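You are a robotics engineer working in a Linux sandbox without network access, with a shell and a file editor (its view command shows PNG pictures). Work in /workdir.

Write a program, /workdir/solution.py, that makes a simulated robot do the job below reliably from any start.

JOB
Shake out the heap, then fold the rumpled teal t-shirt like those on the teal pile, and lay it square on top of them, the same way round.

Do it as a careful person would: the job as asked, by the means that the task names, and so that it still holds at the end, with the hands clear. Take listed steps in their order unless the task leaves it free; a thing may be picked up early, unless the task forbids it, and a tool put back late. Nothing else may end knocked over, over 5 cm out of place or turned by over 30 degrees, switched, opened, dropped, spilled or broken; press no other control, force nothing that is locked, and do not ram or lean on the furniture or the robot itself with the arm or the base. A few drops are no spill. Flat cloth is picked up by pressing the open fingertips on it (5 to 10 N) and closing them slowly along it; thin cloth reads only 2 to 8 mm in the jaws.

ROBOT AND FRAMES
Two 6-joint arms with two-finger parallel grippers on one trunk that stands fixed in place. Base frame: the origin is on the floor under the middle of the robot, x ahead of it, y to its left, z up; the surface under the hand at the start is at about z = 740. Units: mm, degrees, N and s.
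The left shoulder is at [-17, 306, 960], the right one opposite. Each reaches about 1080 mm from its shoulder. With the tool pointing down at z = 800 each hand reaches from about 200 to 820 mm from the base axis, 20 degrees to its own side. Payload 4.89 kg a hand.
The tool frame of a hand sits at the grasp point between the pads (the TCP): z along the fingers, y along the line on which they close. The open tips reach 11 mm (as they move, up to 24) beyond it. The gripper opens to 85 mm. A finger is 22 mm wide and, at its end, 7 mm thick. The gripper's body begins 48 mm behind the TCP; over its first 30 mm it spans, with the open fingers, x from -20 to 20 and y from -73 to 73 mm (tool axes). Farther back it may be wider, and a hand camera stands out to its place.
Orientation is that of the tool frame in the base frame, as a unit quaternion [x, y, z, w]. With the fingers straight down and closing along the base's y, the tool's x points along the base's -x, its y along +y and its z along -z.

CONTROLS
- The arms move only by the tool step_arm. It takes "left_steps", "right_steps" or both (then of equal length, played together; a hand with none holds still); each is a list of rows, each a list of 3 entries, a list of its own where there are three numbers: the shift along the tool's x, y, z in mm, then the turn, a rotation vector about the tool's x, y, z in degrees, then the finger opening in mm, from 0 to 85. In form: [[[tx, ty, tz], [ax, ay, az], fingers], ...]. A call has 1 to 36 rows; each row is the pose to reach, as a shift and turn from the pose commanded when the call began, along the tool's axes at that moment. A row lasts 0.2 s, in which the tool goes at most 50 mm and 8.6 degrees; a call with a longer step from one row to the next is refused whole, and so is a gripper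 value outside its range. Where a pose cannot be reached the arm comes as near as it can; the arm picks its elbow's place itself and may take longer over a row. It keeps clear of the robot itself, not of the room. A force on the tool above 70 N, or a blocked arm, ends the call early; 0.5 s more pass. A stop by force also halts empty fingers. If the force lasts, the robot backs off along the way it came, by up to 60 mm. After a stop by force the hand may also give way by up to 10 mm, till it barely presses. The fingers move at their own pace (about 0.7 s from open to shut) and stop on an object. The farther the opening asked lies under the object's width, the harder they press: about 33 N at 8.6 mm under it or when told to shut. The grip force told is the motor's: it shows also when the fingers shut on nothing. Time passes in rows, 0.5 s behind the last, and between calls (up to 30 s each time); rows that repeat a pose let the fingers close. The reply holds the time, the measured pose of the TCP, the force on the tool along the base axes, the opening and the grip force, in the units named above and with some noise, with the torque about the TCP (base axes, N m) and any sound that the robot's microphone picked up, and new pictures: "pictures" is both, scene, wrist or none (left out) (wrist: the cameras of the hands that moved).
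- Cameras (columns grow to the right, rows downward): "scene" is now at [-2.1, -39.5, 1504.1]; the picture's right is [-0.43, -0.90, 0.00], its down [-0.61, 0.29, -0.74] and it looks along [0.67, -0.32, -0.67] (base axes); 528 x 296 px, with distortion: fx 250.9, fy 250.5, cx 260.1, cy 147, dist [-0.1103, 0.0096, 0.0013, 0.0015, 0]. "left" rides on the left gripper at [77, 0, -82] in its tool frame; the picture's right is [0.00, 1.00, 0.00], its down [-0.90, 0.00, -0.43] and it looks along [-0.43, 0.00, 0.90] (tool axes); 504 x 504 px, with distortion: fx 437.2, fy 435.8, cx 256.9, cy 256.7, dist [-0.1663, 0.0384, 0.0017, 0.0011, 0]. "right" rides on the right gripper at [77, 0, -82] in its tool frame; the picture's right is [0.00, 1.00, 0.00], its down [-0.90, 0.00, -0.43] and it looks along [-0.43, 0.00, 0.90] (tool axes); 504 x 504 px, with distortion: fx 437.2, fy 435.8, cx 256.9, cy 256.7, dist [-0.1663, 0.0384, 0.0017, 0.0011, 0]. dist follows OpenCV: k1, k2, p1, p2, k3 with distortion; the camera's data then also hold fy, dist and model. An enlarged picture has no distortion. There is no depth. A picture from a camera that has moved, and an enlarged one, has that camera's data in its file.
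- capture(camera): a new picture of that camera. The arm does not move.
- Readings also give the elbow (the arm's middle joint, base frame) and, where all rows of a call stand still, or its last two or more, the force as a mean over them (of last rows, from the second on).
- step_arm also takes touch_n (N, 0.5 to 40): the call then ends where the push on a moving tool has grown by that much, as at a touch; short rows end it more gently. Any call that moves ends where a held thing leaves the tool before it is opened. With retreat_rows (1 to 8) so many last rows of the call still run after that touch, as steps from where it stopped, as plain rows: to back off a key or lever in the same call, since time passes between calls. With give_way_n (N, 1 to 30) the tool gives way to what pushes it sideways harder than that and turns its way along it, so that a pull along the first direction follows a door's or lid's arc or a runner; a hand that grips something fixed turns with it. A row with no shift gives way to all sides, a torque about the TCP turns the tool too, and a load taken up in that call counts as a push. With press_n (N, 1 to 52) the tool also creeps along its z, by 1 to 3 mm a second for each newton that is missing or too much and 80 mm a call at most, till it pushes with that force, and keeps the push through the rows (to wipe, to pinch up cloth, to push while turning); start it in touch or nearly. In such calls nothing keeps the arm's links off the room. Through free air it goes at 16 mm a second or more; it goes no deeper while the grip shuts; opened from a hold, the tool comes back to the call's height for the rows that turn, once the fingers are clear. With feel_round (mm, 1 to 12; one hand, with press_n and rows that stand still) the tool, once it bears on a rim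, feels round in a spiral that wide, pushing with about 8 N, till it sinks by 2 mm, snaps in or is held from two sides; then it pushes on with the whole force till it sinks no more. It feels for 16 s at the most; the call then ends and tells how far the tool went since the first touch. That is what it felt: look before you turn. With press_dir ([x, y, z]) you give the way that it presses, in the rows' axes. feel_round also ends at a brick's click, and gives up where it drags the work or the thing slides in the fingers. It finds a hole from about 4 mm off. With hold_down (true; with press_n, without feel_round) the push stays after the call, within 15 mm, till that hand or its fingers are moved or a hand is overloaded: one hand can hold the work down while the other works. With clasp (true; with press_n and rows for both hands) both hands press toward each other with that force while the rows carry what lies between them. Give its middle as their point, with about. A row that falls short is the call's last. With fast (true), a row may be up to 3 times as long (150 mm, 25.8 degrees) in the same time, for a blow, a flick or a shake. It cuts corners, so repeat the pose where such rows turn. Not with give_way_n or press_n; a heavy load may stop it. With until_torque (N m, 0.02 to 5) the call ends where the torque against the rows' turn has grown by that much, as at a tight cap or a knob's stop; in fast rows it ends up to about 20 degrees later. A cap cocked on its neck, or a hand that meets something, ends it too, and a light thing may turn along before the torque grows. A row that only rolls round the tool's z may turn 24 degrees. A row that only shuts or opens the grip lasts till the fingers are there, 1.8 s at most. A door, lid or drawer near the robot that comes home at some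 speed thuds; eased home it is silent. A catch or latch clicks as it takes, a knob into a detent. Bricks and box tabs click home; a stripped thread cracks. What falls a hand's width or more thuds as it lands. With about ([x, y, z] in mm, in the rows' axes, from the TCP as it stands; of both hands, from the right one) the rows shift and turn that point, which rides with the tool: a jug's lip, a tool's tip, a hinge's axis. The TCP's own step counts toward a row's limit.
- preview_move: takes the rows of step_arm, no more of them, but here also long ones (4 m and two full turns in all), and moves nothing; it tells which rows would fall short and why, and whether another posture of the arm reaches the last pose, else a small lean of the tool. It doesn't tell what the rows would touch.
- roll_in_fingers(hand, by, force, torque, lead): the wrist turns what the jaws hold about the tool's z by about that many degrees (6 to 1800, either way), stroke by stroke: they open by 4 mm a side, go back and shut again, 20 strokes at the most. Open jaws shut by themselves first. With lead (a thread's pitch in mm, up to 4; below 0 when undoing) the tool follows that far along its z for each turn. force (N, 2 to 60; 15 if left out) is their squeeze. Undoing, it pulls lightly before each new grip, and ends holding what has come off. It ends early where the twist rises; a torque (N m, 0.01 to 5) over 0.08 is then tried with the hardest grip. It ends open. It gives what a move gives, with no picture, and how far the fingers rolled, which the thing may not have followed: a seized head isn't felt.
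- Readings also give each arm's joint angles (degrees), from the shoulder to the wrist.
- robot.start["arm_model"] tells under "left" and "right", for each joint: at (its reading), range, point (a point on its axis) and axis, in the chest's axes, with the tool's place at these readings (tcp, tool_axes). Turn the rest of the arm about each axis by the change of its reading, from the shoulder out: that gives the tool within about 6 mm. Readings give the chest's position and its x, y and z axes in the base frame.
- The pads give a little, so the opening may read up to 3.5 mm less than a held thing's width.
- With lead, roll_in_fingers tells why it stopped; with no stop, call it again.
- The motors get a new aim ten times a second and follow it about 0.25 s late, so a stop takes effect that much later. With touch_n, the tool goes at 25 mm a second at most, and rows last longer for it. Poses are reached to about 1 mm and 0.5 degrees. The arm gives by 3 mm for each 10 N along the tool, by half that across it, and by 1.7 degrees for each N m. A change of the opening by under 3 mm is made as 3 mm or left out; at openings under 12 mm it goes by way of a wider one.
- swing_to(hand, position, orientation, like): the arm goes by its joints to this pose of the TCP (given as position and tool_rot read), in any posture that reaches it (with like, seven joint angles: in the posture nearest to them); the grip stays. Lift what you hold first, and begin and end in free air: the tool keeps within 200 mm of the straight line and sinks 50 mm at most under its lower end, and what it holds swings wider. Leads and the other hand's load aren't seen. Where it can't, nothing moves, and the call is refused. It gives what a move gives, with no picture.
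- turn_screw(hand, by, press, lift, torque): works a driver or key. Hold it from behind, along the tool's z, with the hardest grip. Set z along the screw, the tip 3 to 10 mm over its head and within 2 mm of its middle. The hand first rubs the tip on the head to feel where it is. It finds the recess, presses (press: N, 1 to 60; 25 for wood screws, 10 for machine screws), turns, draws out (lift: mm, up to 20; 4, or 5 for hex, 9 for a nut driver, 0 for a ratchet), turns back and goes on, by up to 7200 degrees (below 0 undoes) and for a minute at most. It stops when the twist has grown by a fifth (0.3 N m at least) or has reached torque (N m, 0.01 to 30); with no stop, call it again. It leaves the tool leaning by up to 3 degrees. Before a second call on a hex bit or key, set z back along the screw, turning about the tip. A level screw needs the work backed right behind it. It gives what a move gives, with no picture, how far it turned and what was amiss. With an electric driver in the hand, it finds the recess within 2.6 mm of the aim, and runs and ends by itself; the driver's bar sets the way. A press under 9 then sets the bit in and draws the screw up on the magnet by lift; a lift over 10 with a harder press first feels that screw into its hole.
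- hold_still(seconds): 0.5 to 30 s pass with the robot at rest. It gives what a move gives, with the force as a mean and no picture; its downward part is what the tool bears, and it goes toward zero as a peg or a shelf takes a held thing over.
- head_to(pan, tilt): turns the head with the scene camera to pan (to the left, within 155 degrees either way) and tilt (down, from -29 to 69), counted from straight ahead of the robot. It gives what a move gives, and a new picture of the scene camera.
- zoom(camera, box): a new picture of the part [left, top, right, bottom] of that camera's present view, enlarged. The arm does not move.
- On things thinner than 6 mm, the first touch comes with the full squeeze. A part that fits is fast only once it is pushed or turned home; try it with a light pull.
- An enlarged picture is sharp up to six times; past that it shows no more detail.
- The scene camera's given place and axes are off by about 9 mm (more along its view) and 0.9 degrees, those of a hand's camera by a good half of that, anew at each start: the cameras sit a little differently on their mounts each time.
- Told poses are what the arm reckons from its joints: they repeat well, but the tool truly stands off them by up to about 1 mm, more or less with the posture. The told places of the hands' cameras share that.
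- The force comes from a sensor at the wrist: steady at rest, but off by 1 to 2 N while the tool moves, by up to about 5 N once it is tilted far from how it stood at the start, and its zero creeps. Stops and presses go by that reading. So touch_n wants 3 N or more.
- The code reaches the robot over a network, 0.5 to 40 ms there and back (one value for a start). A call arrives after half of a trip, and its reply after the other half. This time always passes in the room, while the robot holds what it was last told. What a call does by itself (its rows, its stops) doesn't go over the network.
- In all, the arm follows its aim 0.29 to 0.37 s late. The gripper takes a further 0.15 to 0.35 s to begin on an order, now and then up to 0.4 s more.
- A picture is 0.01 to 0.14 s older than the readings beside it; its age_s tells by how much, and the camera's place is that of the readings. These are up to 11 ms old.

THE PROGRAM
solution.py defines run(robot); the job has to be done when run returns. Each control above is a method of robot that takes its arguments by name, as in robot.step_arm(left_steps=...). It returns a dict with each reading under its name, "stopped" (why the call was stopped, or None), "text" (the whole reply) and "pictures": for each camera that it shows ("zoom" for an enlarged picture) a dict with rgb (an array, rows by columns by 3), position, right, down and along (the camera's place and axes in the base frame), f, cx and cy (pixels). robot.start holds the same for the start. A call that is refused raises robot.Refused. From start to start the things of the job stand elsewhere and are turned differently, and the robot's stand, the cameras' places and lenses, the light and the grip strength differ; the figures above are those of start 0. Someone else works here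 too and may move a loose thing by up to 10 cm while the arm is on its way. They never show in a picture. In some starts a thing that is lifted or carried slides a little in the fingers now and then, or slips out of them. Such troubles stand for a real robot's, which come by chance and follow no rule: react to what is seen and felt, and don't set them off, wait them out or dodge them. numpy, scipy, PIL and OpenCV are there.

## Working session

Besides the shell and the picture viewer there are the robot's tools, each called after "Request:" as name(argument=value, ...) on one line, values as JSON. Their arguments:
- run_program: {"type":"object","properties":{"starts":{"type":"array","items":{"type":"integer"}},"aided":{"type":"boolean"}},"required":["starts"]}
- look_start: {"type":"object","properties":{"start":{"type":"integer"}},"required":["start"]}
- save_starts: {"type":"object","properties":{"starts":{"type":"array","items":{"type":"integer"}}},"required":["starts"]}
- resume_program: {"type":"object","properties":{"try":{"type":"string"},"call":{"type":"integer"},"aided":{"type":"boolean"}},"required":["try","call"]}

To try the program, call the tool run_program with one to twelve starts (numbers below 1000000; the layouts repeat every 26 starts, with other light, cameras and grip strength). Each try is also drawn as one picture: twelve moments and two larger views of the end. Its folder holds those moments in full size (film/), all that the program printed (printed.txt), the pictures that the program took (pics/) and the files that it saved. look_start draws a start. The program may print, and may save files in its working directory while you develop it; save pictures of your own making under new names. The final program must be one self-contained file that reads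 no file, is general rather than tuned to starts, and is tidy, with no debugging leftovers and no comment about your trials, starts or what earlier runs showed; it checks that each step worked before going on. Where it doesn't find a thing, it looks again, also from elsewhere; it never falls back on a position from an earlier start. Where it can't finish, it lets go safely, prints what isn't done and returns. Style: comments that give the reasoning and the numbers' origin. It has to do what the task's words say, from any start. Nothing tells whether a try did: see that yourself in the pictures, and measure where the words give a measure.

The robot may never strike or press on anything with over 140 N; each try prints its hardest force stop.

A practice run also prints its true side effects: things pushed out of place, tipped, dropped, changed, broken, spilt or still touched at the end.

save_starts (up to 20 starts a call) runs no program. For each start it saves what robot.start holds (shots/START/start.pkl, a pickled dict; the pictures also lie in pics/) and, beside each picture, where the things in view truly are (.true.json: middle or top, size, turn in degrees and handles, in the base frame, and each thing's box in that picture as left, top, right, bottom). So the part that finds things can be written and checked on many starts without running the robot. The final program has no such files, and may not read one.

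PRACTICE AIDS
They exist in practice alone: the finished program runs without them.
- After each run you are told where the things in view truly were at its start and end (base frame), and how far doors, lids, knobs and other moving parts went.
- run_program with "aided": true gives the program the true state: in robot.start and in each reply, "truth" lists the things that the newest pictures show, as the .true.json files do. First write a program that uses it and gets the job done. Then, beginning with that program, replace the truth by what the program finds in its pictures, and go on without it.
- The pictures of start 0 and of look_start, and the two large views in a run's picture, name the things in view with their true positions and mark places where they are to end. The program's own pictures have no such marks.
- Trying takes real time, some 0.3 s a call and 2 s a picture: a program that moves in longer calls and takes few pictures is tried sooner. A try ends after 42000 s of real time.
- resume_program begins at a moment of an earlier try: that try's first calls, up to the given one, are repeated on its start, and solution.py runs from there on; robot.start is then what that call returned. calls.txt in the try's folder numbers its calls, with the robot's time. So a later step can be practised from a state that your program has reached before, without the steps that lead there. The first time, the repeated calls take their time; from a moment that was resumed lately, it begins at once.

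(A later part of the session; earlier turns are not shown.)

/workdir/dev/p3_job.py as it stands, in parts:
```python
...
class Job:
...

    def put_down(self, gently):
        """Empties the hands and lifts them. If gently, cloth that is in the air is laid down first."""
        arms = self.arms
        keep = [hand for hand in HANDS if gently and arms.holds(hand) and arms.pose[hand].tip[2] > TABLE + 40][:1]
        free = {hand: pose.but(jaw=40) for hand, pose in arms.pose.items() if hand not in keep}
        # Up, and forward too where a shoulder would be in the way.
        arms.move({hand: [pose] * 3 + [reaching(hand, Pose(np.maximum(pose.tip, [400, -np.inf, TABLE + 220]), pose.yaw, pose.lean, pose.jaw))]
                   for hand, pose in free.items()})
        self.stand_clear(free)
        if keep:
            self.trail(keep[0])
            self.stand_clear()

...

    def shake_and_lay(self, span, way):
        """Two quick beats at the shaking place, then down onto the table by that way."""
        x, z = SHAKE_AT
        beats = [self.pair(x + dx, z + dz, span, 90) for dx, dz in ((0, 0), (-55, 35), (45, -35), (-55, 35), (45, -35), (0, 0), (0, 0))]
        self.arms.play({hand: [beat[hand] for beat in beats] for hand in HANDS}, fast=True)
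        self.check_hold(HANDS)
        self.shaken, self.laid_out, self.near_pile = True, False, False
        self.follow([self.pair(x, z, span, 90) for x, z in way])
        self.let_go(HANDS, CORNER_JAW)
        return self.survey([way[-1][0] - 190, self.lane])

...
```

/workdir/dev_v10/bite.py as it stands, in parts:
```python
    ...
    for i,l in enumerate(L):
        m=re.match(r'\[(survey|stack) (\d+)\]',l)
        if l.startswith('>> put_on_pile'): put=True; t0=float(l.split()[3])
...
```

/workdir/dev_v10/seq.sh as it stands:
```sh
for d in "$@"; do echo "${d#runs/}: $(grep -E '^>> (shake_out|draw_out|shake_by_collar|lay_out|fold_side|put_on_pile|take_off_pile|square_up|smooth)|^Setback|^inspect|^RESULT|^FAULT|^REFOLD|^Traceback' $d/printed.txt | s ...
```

Request:
run_program(starts=[229,230,231,232,234,235,236,237,238,239,240,241], aided=true)

```text
start 229: the program ran to its end; ended at 481 s after 173 calls; force stops 0; side effects: none; picture: runs/036_start229/film.png
truly, at the start (base frame, mm): teal t-shirt middle [694.0, -348.0, 772.0], its own corners (two of the hem, then the upper outer ends) [[617.0, -328.0, 741.0], [688.0, -343.0, 741.0], [710.0, -457.0, 741.0], [665.0, -258.0, 741.0]], the middle of its top edge [766.0, -396.0, 745.0], 20% lying open; folded teal t-shirt middle [411.0, -257.0, 777.0], turned -73.0 degrees; folded teal t-shirt middle [413.0, -261.0, 756.0], turned -75.0 degrees; shirt board middle [411.0, -262.0, 743.0], turned -74.0 degrees
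truly, at the end (base frame, mm): teal t-shirt middle [401.0, -261.0, 802.0], its own corners (two of the hem, then the upper outer ends) [[491.0, -231.0, 797.0], [495.0, -262.0, 805.0], [444.0, -210.0, 805.0], [460.0, -262.0, 793.0]], the middle of its top edge [501.0, -222.0, 793.0], 27% lying open; folded teal t-shirt middle [410.0, -257.0, 777.0], turned -72.0 degrees; folded teal t-shirt middle [413.0, -261.0, 756.0], turned -75.0 degrees; shirt board middle [411.0, -262.0, 743.0], turned -74.0 degrees

start 230: the program ran to its end; ended at 459 s after 158 calls; force stops 0; side effects: none; picture: runs/036_start230/film.png
truly, at the start (base frame, mm): teal t-shirt middle [745.0, -386.0, 772.0], its own corners (two of the hem, then the upper outer ends) [[669.0, -364.0, 741.0], [740.0, -381.0, 741.0], [759.0, -496.0, 741.0], [719.0, -295.0, 741.0]], the middle of its top edge [816.0, -436.0, 745.0], 20% lying open; folded teal t-shirt middle [419.0, -339.0, 777.0], turned -72.0 degrees; folded teal t-shirt middle [421.0, -344.0, 756.0], turned -74.0 degrees; shirt board middle [419.0, -344.0, 743.0], turned -73.0 degrees
truly, at the end (base frame, mm): teal t-shirt middle [404.0, -339.0, 801.0], its own corners (two of the hem, then the upper outer ends) [[483.0, -283.0, 797.0], [502.0, -350.0, 799.0], [436.0, -282.0, 802.0], [475.0, -358.0, 796.0]], the middle of its top edge [504.0, -295.0, 789.0], 28% lying open; folded teal t-shirt middle [419.0, -339.0, 777.0], turned -72.0 degrees; folded teal t-shirt middle [421.0, -344.0, 756.0], turned -74.0 degrees; shirt board middle [419.0, -344.0, 743.0], turned -73.0 degrees

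start 231: the program ran to its end; ended at 174 s after 65 calls; force stops 0; side effects: none; picture: runs/036_start231/film.png
truly, at the start (base frame, mm): teal t-shirt middle [725.0, -441.0, 772.0], its own corners (two of the hem, then the upper outer ends) [[649.0, -465.0, 741.0], [717.0, -440.0, 741.0], [796.0, -525.0, 741.0], [653.0, -380.0, 741.0]], the middle of its top edge [812.0, -444.0, 745.0], 21% lying open; folded teal t-shirt middle [429.0, -313.0, 777.0], turned -94.0 degrees; folded teal t-shirt middle [427.0, -325.0, 756.0], turned -97.0 degrees; shirt board middle [427.0, -318.0, 743.0], turned -95.0 degrees
truly, at the end (base frame, mm): teal t-shirt middle [417.0, -315.0, 804.0], its own corners (two of the hem, then the upper outer ends) [[520.0, -302.0, 801.0], [503.0, -331.0, 806.0], [445.0, -272.0, 812.0], [443.0, -336.0, 807.0]], the middle of its top edge [529.0, -321.0, 791.0], 25% lying open; folded teal t-shirt middle [429.0, -313.0, 777.0], turned -94.0 degrees; folded teal t-shirt middle [427.0, -325.0, 756.0], turned -97.0 degrees; shirt board middle [427.0, -318.0, 743.0], turned -95.0 degrees

start 232: the program ran to its end; ended at 603 s after 212 calls; force stops 0; side effects: camp tee is still touched; picture: runs/036_start232/film.png
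truly, at the start (base frame, mm): teal t-shirt middle [688.0, -358.0, 772.0], its own corners (two of the hem, then the upper outer ends) [[610.0, -372.0, 741.0], [681.0, -355.0, 741.0], [749.0, -449.0, 741.0], [624.0, -288.0, 741.0]], the middle of its top edge [774.0, -370.0, 745.0], 20% lying open; folded teal t-shirt middle [419.0, -280.0, 777.0], turned -102.0 degrees; folded teal t-shirt middle [415.0, -292.0, 756.0], turned -104.0 degrees; shirt board middle [416.0, -285.0, 743.0], turned -103.0 degrees
truly, at the end (base frame, mm): teal t-shirt middle [659.0, 109.0, 748.0], its own corners (two of the hem, then the upper outer ends) [[801.0, -62.0, 772.0], [649.0, -48.0, 745.0], [570.0, 122.0, 741.0], [815.0, 270.0, 740.0]], the middle of its top edge [585.0, 274.0, 742.0], 68% lying open; folded teal t-shirt middle [419.0, -280.0, 777.0], turned -102.0 degrees; folded teal t-shirt middle [415.0, -292.0, 756.0], turned -104.0 degrees; shirt board middle [416.0, -285.0, 743.0], turned -103.0 degrees

start 234: the program ran to its end; ended at 600 s after 217 calls; force stops 0; side effects: camp tee is still touched; picture: runs/036_start234/film.png
truly, at the start (base frame, mm): teal t-shirt middle [752.0, -382.0, 772.0], its own corners (two of the hem, then the upper outer ends) [[673.0, -377.0, 741.0], [746.0, -378.0, 741.0], [789.0, -486.0, 741.0], [707.0, -299.0, 741.0]], the middle of its top edge [833.0, -415.0, 745.0], 20% lying open; folded teal t-shirt middle [401.0, -273.0, 777.0], turned -85.0 degrees; folded teal t-shirt middle [403.0, -279.0, 756.0], turned -88.0 degrees; shirt board middle [400.0, -278.0, 743.0], turned -87.0 degrees
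truly, at the end (base frame, mm): teal t-shirt middle [701.0, 118.0, 746.0], its own corners (two of the hem, then the upper outer ends) [[512.0, 267.0, 750.0], [490.0, -8.0, 742.0], [805.0, -137.0, 747.0], [784.0, 328.0, 746.0]], the middle of its top edge [746.0, 102.0, 742.0], 72% lying open; folded teal t-shirt middle [401.0, -273.0, 777.0], turned -85.0 degrees; shirt board middle [400.0, -278.0, 743.0], turned -87.0 degrees; folded teal t-shirt middle [403.0, -279.0, 756.0], turned -88.0 degrees

start 235: the program ran to its end; ended at 168 s after 62 calls; force stops 0; side effects: none; picture: runs/036_start235/film.png
truly, at the start (base frame, mm): teal t-shirt middle [669.0, -367.0, 772.0], its own corners (two of the hem, then the upper outer ends) [[590.0, -372.0, 741.0], [662.0, -363.0, 741.0], [719.0, -465.0, 741.0], [613.0, -290.0, 741.0]], the middle of its top edge [753.0, -389.0, 745.0], 21% lying open; folded teal t-shirt middle [423.0, -274.0, 777.0], turned -110.0 degrees; folded teal t-shirt middle [418.0, -279.0, 756.0], turned -113.0 degrees; shirt board middle [420.0, -278.0, 743.0], turned -111.0 degrees
truly, at the end (base frame, mm): teal t-shirt middle [414.0, -274.0, 800.0], its own corners (two of the hem, then the upper outer ends) [[511.0, -297.0, 799.0], [495.0, -332.0, 798.0], [461.0, -257.0, 800.0], [418.0, -304.0, 799.0]], the middle of its top edge [524.0, -297.0, 794.0], 26% lying open; folded teal t-shirt middle [423.0, -274.0, 777.0], turned -110.0 degrees; folded teal t-shirt middle [418.0, -279.0, 756.0], turned -113.0 degrees; shirt board middle [420.0, -278.0, 743.0], turned -111.0 degrees

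start 236: the program ran to its end; ended at 610 s after 216 calls; force stops 0; side effects: camp tee is still touched; picture: runs/036_start236/film.png
truly, at the start (base frame, mm): teal t-shirt middle [672.0, -384.0, 772.0], its own corners (two of the hem, then the upper outer ends) [[593.0, -375.0, 741.0], [666.0, -380.0, 741.0], [703.0, -490.0, 741.0], [631.0, -299.0, 741.0]], the middle of its top edge [750.0, -422.0, 745.0], 21% lying open; folded teal t-shirt middle [413.0, -309.0, 777.0], turned -83.0 degrees; folded teal t-shirt middle [415.0, -313.0, 756.0], turned -86.0 degrees; shirt board middle [412.0, -314.0, 743.0], turned -85.0 degrees
truly, at the end (base frame, mm): teal t-shirt middle [584.0, 119.0, 753.0], its own corners (two of the hem, then the upper outer ends) [[421.0, 25.0, 741.0], [605.0, 124.0, 741.0], [798.0, 278.0, 741.0], [427.0, -25.0, 751.0]], the middle of its top edge [569.0, 188.0, 747.0], 35% lying open; folded teal t-shirt middle [413.0, -309.0, 777.0], turned -83.0 degrees; shirt board middle [412.0, -314.0, 743.0], turned -85.0 degrees; folded teal t-shirt middle [415.0, -313.0, 756.0], turned -86.0 degrees

start 237: the program ran to its end; ended at 179 s after 62 calls; force stops 0; side effects: none; picture: runs/036_start237/film.png
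truly, at the start (base frame, mm): teal t-shirt middle [696.0, -459.0, 772.0], its own corners (two of the hem, then the upper outer ends) [[621.0, -433.0, 741.0], [691.0, -453.0, 741.0], [705.0, -568.0, 741.0], [674.0, -367.0, 741.0]], the middle of its top edge [766.0, -511.0, 745.0], 21% lying open; folded teal t-shirt middle [427.0, -343.0, 777.0], turned -87.0 degrees; folded teal t-shirt middle [428.0, -350.0, 756.0], turned -90.0 degrees; shirt board middle [426.0, -348.0, 743.0], turned -88.0 degrees
truly, at the end (base frame, mm): teal t-shirt middle [416.0, -343.0, 802.0], its own corners (two of the hem, then the upper outer ends) [[509.0, -299.0, 798.0], [510.0, -362.0, 800.0], [470.0, -317.0, 811.0], [453.0, -305.0, 805.0]], the middle of its top edge [524.0, -341.0, 789.0], 28% lying open; folded teal t-shirt middle [427.0, -343.0, 777.0], turned -87.0 degrees; folded teal t-shirt middle [428.0, -350.0, 756.0], turned -90.0 degrees; shirt board middle [426.0, -348.0, 743.0], turned -88.0 degrees

start 238: the program ran to its end; ended at 606 s after 202 calls; force stops 0; side effects: none; picture: runs/036_start238/film.png
truly, at the start (base frame, mm): teal t-shirt middle [746.0, -452.0, 772.0], its own corners (two of the hem, then the upper outer ends) [[672.0, -424.0, 741.0], [742.0, -446.0, 741.0], [752.0, -562.0, 741.0], [727.0, -359.0, 741.0]], the middle of its top edge [814.0, -507.0, 745.0], 21% lying open; folded teal t-shirt middle [397.0, -330.0, 777.0], turned -90.0 degrees; folded teal t-shirt middle [396.0, -340.0, 756.0], turned -93.0 degrees; shirt board middle [396.0, -335.0, 743.0], turned -92.0 degrees
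truly, at the end (base frame, mm): teal t-shirt middle [498.0, 71.0, 746.0], its own corners (two of the hem, then the upper outer ends) [[276.0, 132.0, 742.0], [312.0, -39.0, 747.0], [598.0, -38.0, 741.0], [603.0, 52.0, 741.0]], the middle of its top edge [696.0, 91.0, 742.0], 69% lying open

start 239: the program ran to its end; ended at 173 s after 61 calls; force stops 0; side effects: none; picture: runs/036_start239/film.png
truly, at the start (base frame, mm): teal t-shirt middle [709.0, -354.0, 772.0], its own corners (two of the hem, then the upper outer ends) [[635.0, -382.0, 741.0], [702.0, -353.0, 741.0], [785.0, -434.0, 741.0], [634.0, -297.0, 741.0]], the middle of its top edge [796.0, -351.0, 745.0], 20% lying open; folded teal t-shirt middle [417.0, -354.0, 777.0], turned -100.0 degrees; folded teal t-shirt middle [414.0, -366.0, 756.0], turned -103.0 degrees; shirt board middle [415.0, -358.0, 743.0], turned -101.0 degrees
truly, at the end (base frame, mm): teal t-shirt middle [403.0, -351.0, 800.0], its own corners (two of the hem, then the upper outer ends) [[494.0, -344.0, 798.0], [488.0, -402.0, 802.0], [429.0, -304.0, 808.0], [440.0, -390.0, 795.0]], the middle of its top edge [511.0, -374.0, 789.0], 27% lying open; folded teal t-shirt middle [417.0, -354.0, 777.0], turned -100.0 degrees; folded teal t-shirt middle [414.0, -366.0, 756.0], turned -103.0 degrees; shirt board middle [415.0, -358.0, 743.0], turned -101.0 degrees

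start 240: the program ran to its end; ended at 184 s after 63 calls; force stops 0; side effects: none; picture: runs/036_start240/film.png
truly, at the start (base frame, mm): teal t-shirt middle [724.0, -357.0, 772.0], its own corners (two of the hem, then the upper outer ends) [[645.0, -345.0, 741.0], [718.0, -352.0, 741.0], [752.0, -463.0, 741.0], [686.0, -270.0, 741.0]], the middle of its top edge [801.0, -396.0, 745.0], 21% lying open; folded teal t-shirt middle [417.0, -271.0, 777.0], turned -68.0 degrees; folded teal t-shirt middle [420.0, -278.0, 756.0], turned -71.0 degrees; shirt board middle [418.0, -276.0, 743.0], turned -70.0 degrees
truly, at the end (base frame, mm): teal t-shirt middle [410.0, -276.0, 801.0], its own corners (two of the hem, then the upper outer ends) [[485.0, -217.0, 798.0], [507.0, -275.0, 798.0], [455.0, -250.0, 810.0], [423.0, -233.0, 804.0]], the middle of its top edge [509.0, -232.0, 789.0], 27% lying open; folded teal t-shirt middle [417.0, -271.0, 777.0], turned -68.0 degrees; folded teal t-shirt middle [420.0, -278.0, 756.0], turned -71.0 degrees; shirt board middle [418.0, -276.0, 743.0], turned -70.0 degrees

start 241: the program ran to its end; ended at 179 s after 62 calls; force stops 0; side effects: none; picture: runs/036_start241/film.png
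truly, at the start (base frame, mm): teal t-shirt middle [651.0, -469.0, 772.0], its own corners (two of the hem, then the upper outer ends) [[572.0, -476.0, 741.0], [644.0, -465.0, 741.0], [703.0, -566.0, 741.0], [593.0, -394.0, 741.0]], the middle of its top edge [735.0, -489.0, 745.0], 21% lying open; folded teal t-shirt middle [372.0, -327.0, 777.0], turned -96.0 degrees; folded teal t-shirt middle [369.0, -341.0, 756.0], turned -99.0 degrees; shirt board middle [370.0, -332.0, 743.0], turned -97.0 degrees
truly, at the end (base frame, mm): teal t-shirt middle [355.0, -328.0, 800.0], its own corners (two of the hem, then the upper outer ends) [[448.0, -304.0, 798.0], [443.0, -388.0, 796.0], [414.0, -300.0, 803.0], [380.0, -355.0, 802.0]], the middle of its top edge [467.0, -340.0, 789.0], 28% lying open; folded teal t-shirt middle [372.0, -327.0, 777.0], turned -96.0 degrees; folded teal t-shirt middle [369.0, -341.0, 756.0], turned -99.0 degrees; shirt board middle [370.0, -332.0, 743.0], turned -97.0 degrees
```

```bash
cd /workdir; cat dev/seq.sh | cut -c1-400; sh dev/seq.sh runs/036_* 2>&1 | cut -c1-220; grep -E 'REPINCH|NOT APART|Setback|Again' runs/036_*/printed.txt | sed 's/runs.036_start//; s/printed.txt//' | cut -c1-120; grep -m1 excess runs/036_*/printed.txt | sed 's/runs.036_start//; s/printed.txt//' | cut -c1-120
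```

```text
for d in "$@"; do echo "${d#runs/}: $(grep -E '^>> (shake_out|draw_out|shake_by_collar|lay_out|fold_side|put_on_pile|take_off_pile|square_up|smooth)|^Setback|^inspect|^RESULT|^FAULT|^REFOLD|^Traceback' $d/printed.txt | sed -E 's/^>> //; s/ t [0-9.]+//; s/shake_out/S/; s/lay_out/L/; s/fold_side -?1/F/; s/put_on_pile/P/; s/take_off_pile/OFF/; s/shake_by_collar/C/; s/draw_out/D/; s/square_up/sq/; s/i
036_start229: S L F F P sq ok OFF S S S L S S S S L F F P ok RESULT None 
036_start230: S L F F P ok OFF S S [the heap has moved.] S S L S L F F P sq ok RESULT None 
036_start231: S L F F P smooth ok RESULT None 
036_start232: S L F F P ok OFF S S S S L S L L S S S S S S D CAP 
036_start234: S L F F P ok OFF S S S S S L L S S S S [the heap has moved.] S S L S L 
036_start235: S L F F P ok RESULT None 
036_start236: S L F F P ok OFF S S S S L L S L L S S S S S D S 
036_start237: S L F F P sq ok RESULT None 
036_start238: S L F F P sq ok OFF S [the left hand holds no cloth.] S [stopped in row 16 (left hand): the held thing left the tool] S S L S L L S L L S L F 
036_start239: S L F F P ok RESULT None 
036_start240: S L F F P sq ok RESULT None 
036_start241: S L F F P sq ok RESULT None 
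229/:Again, since of a test.
230/:Again, since of a test.
230/:Setback: the heap has moved.
232/:[REPINCH left] real 1162 t 120 L z765.9 F6.4 o2.8 g13 R z767.0 F5.9 o3.9 g9
232/:Again, since of a test.
232/:[REPINCH right] real 3092 t 300 L z769.6 F6.4 o3.1 g30 R z769.1 F5.9 o2.0 g29
232/:[REPINCH left] real 3407 t 334 L z765.7 F5.5 o0.0 g24 R z766.6 F6.5 o3.1 g30
232/:[REPINCH right] real 4754 t 495 L z765.8 F6.2 o2.8 g14 R z766.6 F5.8 o0.0 g24
234/:Again, since of a test.
234/:[REPINCH right] real 2580 t 228 L z767.7 F2.8 o2.4 g22 R z770.4 F5.9 o0.0 g16
234/:Setback: the heap has moved.
236/:Again, since of a test.
236/:[REPINCH right] real 3763 t 363 L z766.4 F5.6 o4.0 g6 R z769.3 F5.8 o0.0 g2
238/:Again, since of a test.
238/:Setback: the left hand holds no cloth.
238/:Setback: stopped in row 16 (left hand): the held thing left the tool; the commanded pose is now the measured one.
238/:[REPINCH left] real 5104 t 558 L z766.5 F5.6 o2.2 g32 R z767.8 F5.9 o3.6 g32
229/:    excess [ 3.1  1.7 -4.1 11.1] overhang 3.9 collar [110.1   6.3] print 2480 pleat 1.4 6.9
230/:    excess [10.1 -4.8 -4.4  5.5] overhang 6.3 collar [106.6  10.9] print 3292 pleat 3.9 12.0
231/:    excess [ 2.6 -4.3  3.4 -5.6] overhang 4.7 collar [112.3  -5. ] print 3550 pleat 13.9 -0.8
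232/:    excess [ 1.6 -4.7 -2.2  1. ] overhang 6.5 collar [112.2  15.5] print 3664 pleat 0.6 15.4
234/:    excess [ 4.6 -0.4 -5.4 -0.7] overhang 4.4 collar [110.3  -3.6] print 3773 pleat 0.2 -3.5
235/:    excess [-2.  -3.5  2.8  0.9] overhang 5.4 collar [112.9  13.7] print 3195 pleat 2.9 14.5
236/:    excess [ 4.8 -3.6  1.2 10.6] overhang 4.9 collar [112.7   9. ] print 3504 pleat 3.1 9.6
237/:    excess [ 1.9 11.1 -3.2  6.8] overhang 2.9 collar [109.5  -2.9] print 3820 pleat 3.3 -3.7
238/:    excess [ 2.7 20.  -3.9  1.5] overhang 4.3 collar [111.4  -1.7] print 3555 pleat 0.5 -1.5
239/:    excess [ 3.  -1.2 -2.6  7.8] overhang 4.3 collar [110.8  -3.2] print 3502 pleat 1.6 -3.3
240/:    excess [-2.6 12.6 -1.8 -0.8] overhang 3.5 collar [112.4   3.4] print 3464 pleat 1.4 3.7
241/:    excess [ 5.8 12.  -2.6  5.2] overhang 1.5 collar [106.9  -0.6] print 3133 pleat 4.1 -0.0
```

```bash
cd /workdir; cat > dev/story.py <<'E'
"""story.py out run first [last]: top views with the step that led to each"""
import sys,re,glob,cv2,numpy as np
out,d,first=sys.argv[1],sys.argv[2],int(sys.argv[3]); last=int(sys.argv[4]) if len(sys.argv)>4 else 99
lab={};cur=[]
for l in open(d+'/printed.txt'):
    if l.startswith('>> ') and l.split()[1] not in('shake_and_lay','put_down'): cur.append(l.split()[1].replace('shake_','').replace('_out','').replace('fold_side','F'))
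    if l.startswith('Setback'): cur.append('!')
    m=re.match(r'\[(survey|stack) (\d+)\]',l)
    if m: lab[int(m.group(2))]=' '.join(cur); cur=[]
ims=[]
for q in sorted(glob.glob(d+'/top*.png')):
    n=int(q[-6:-4])
    if not first<=n<=last: continue
    im=cv2.imread(q); g=cv2.createCLAHE(3,(4,4)).apply(im[:,:,1]); im=cv2.addWeighted(im,.5,cv2.cvtColor(g,cv2.COLOR_GRAY2BGR),.6,0)
    im=cv2.resize(im,(270,252),interpolation=cv2.INTER_AREA); cv2.putText(im,'%d %s'%(n,lab.get(n,'')),(2,14),0,.5,(0,0,255),1); ims.append(im)
while len(ims)%6: ims.append(ims[0]*0)
cv2.imwrite(out,np.vstack([np.hstack(ims[i:i+6]) for i in range(0,len(ims),6)]))
E
python3 dev/story.py view/a.png runs/036_start236 7; python3 dev/story.py view/b.png runs/036_start232 7
```

```text
(no output)
```

View /workdir/view/a.png

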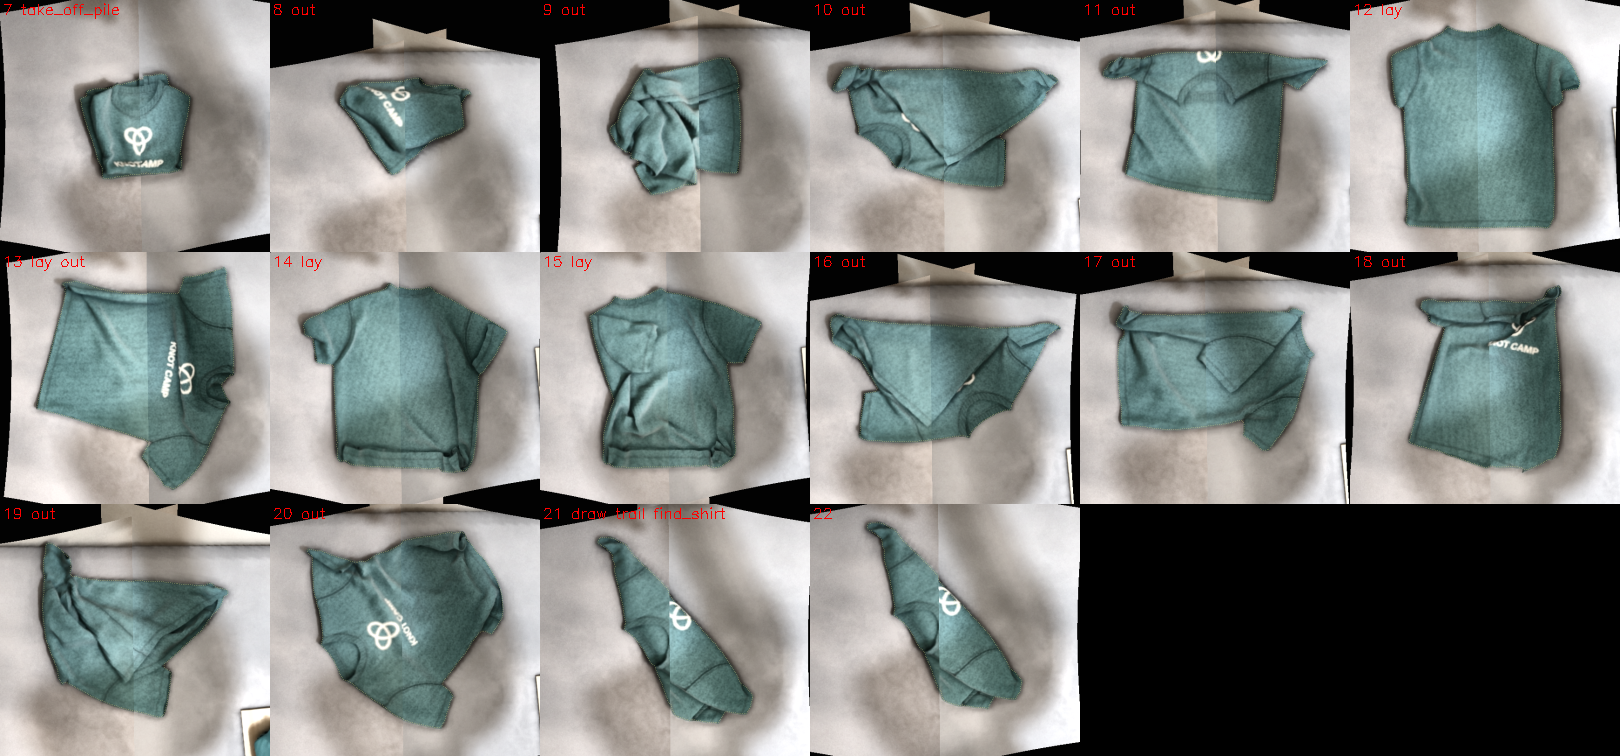

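View /workdir/view/b.png

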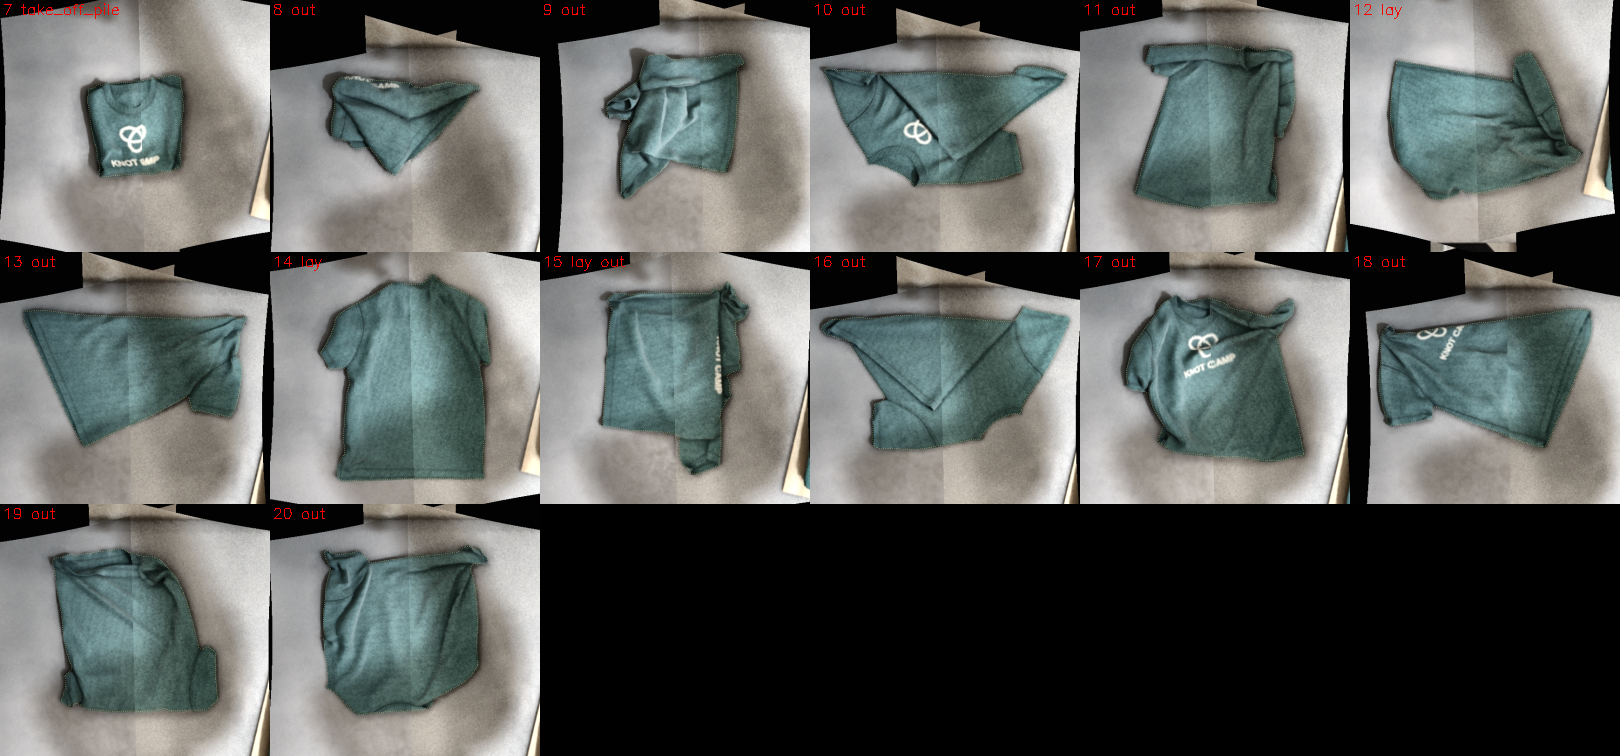

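```bash
cd /workdir; python3 dev/story.py view/a.png runs/036_start234 8; python3 dev/story.py view/b.png runs/036_start238 9
```

```text
(no output)
```

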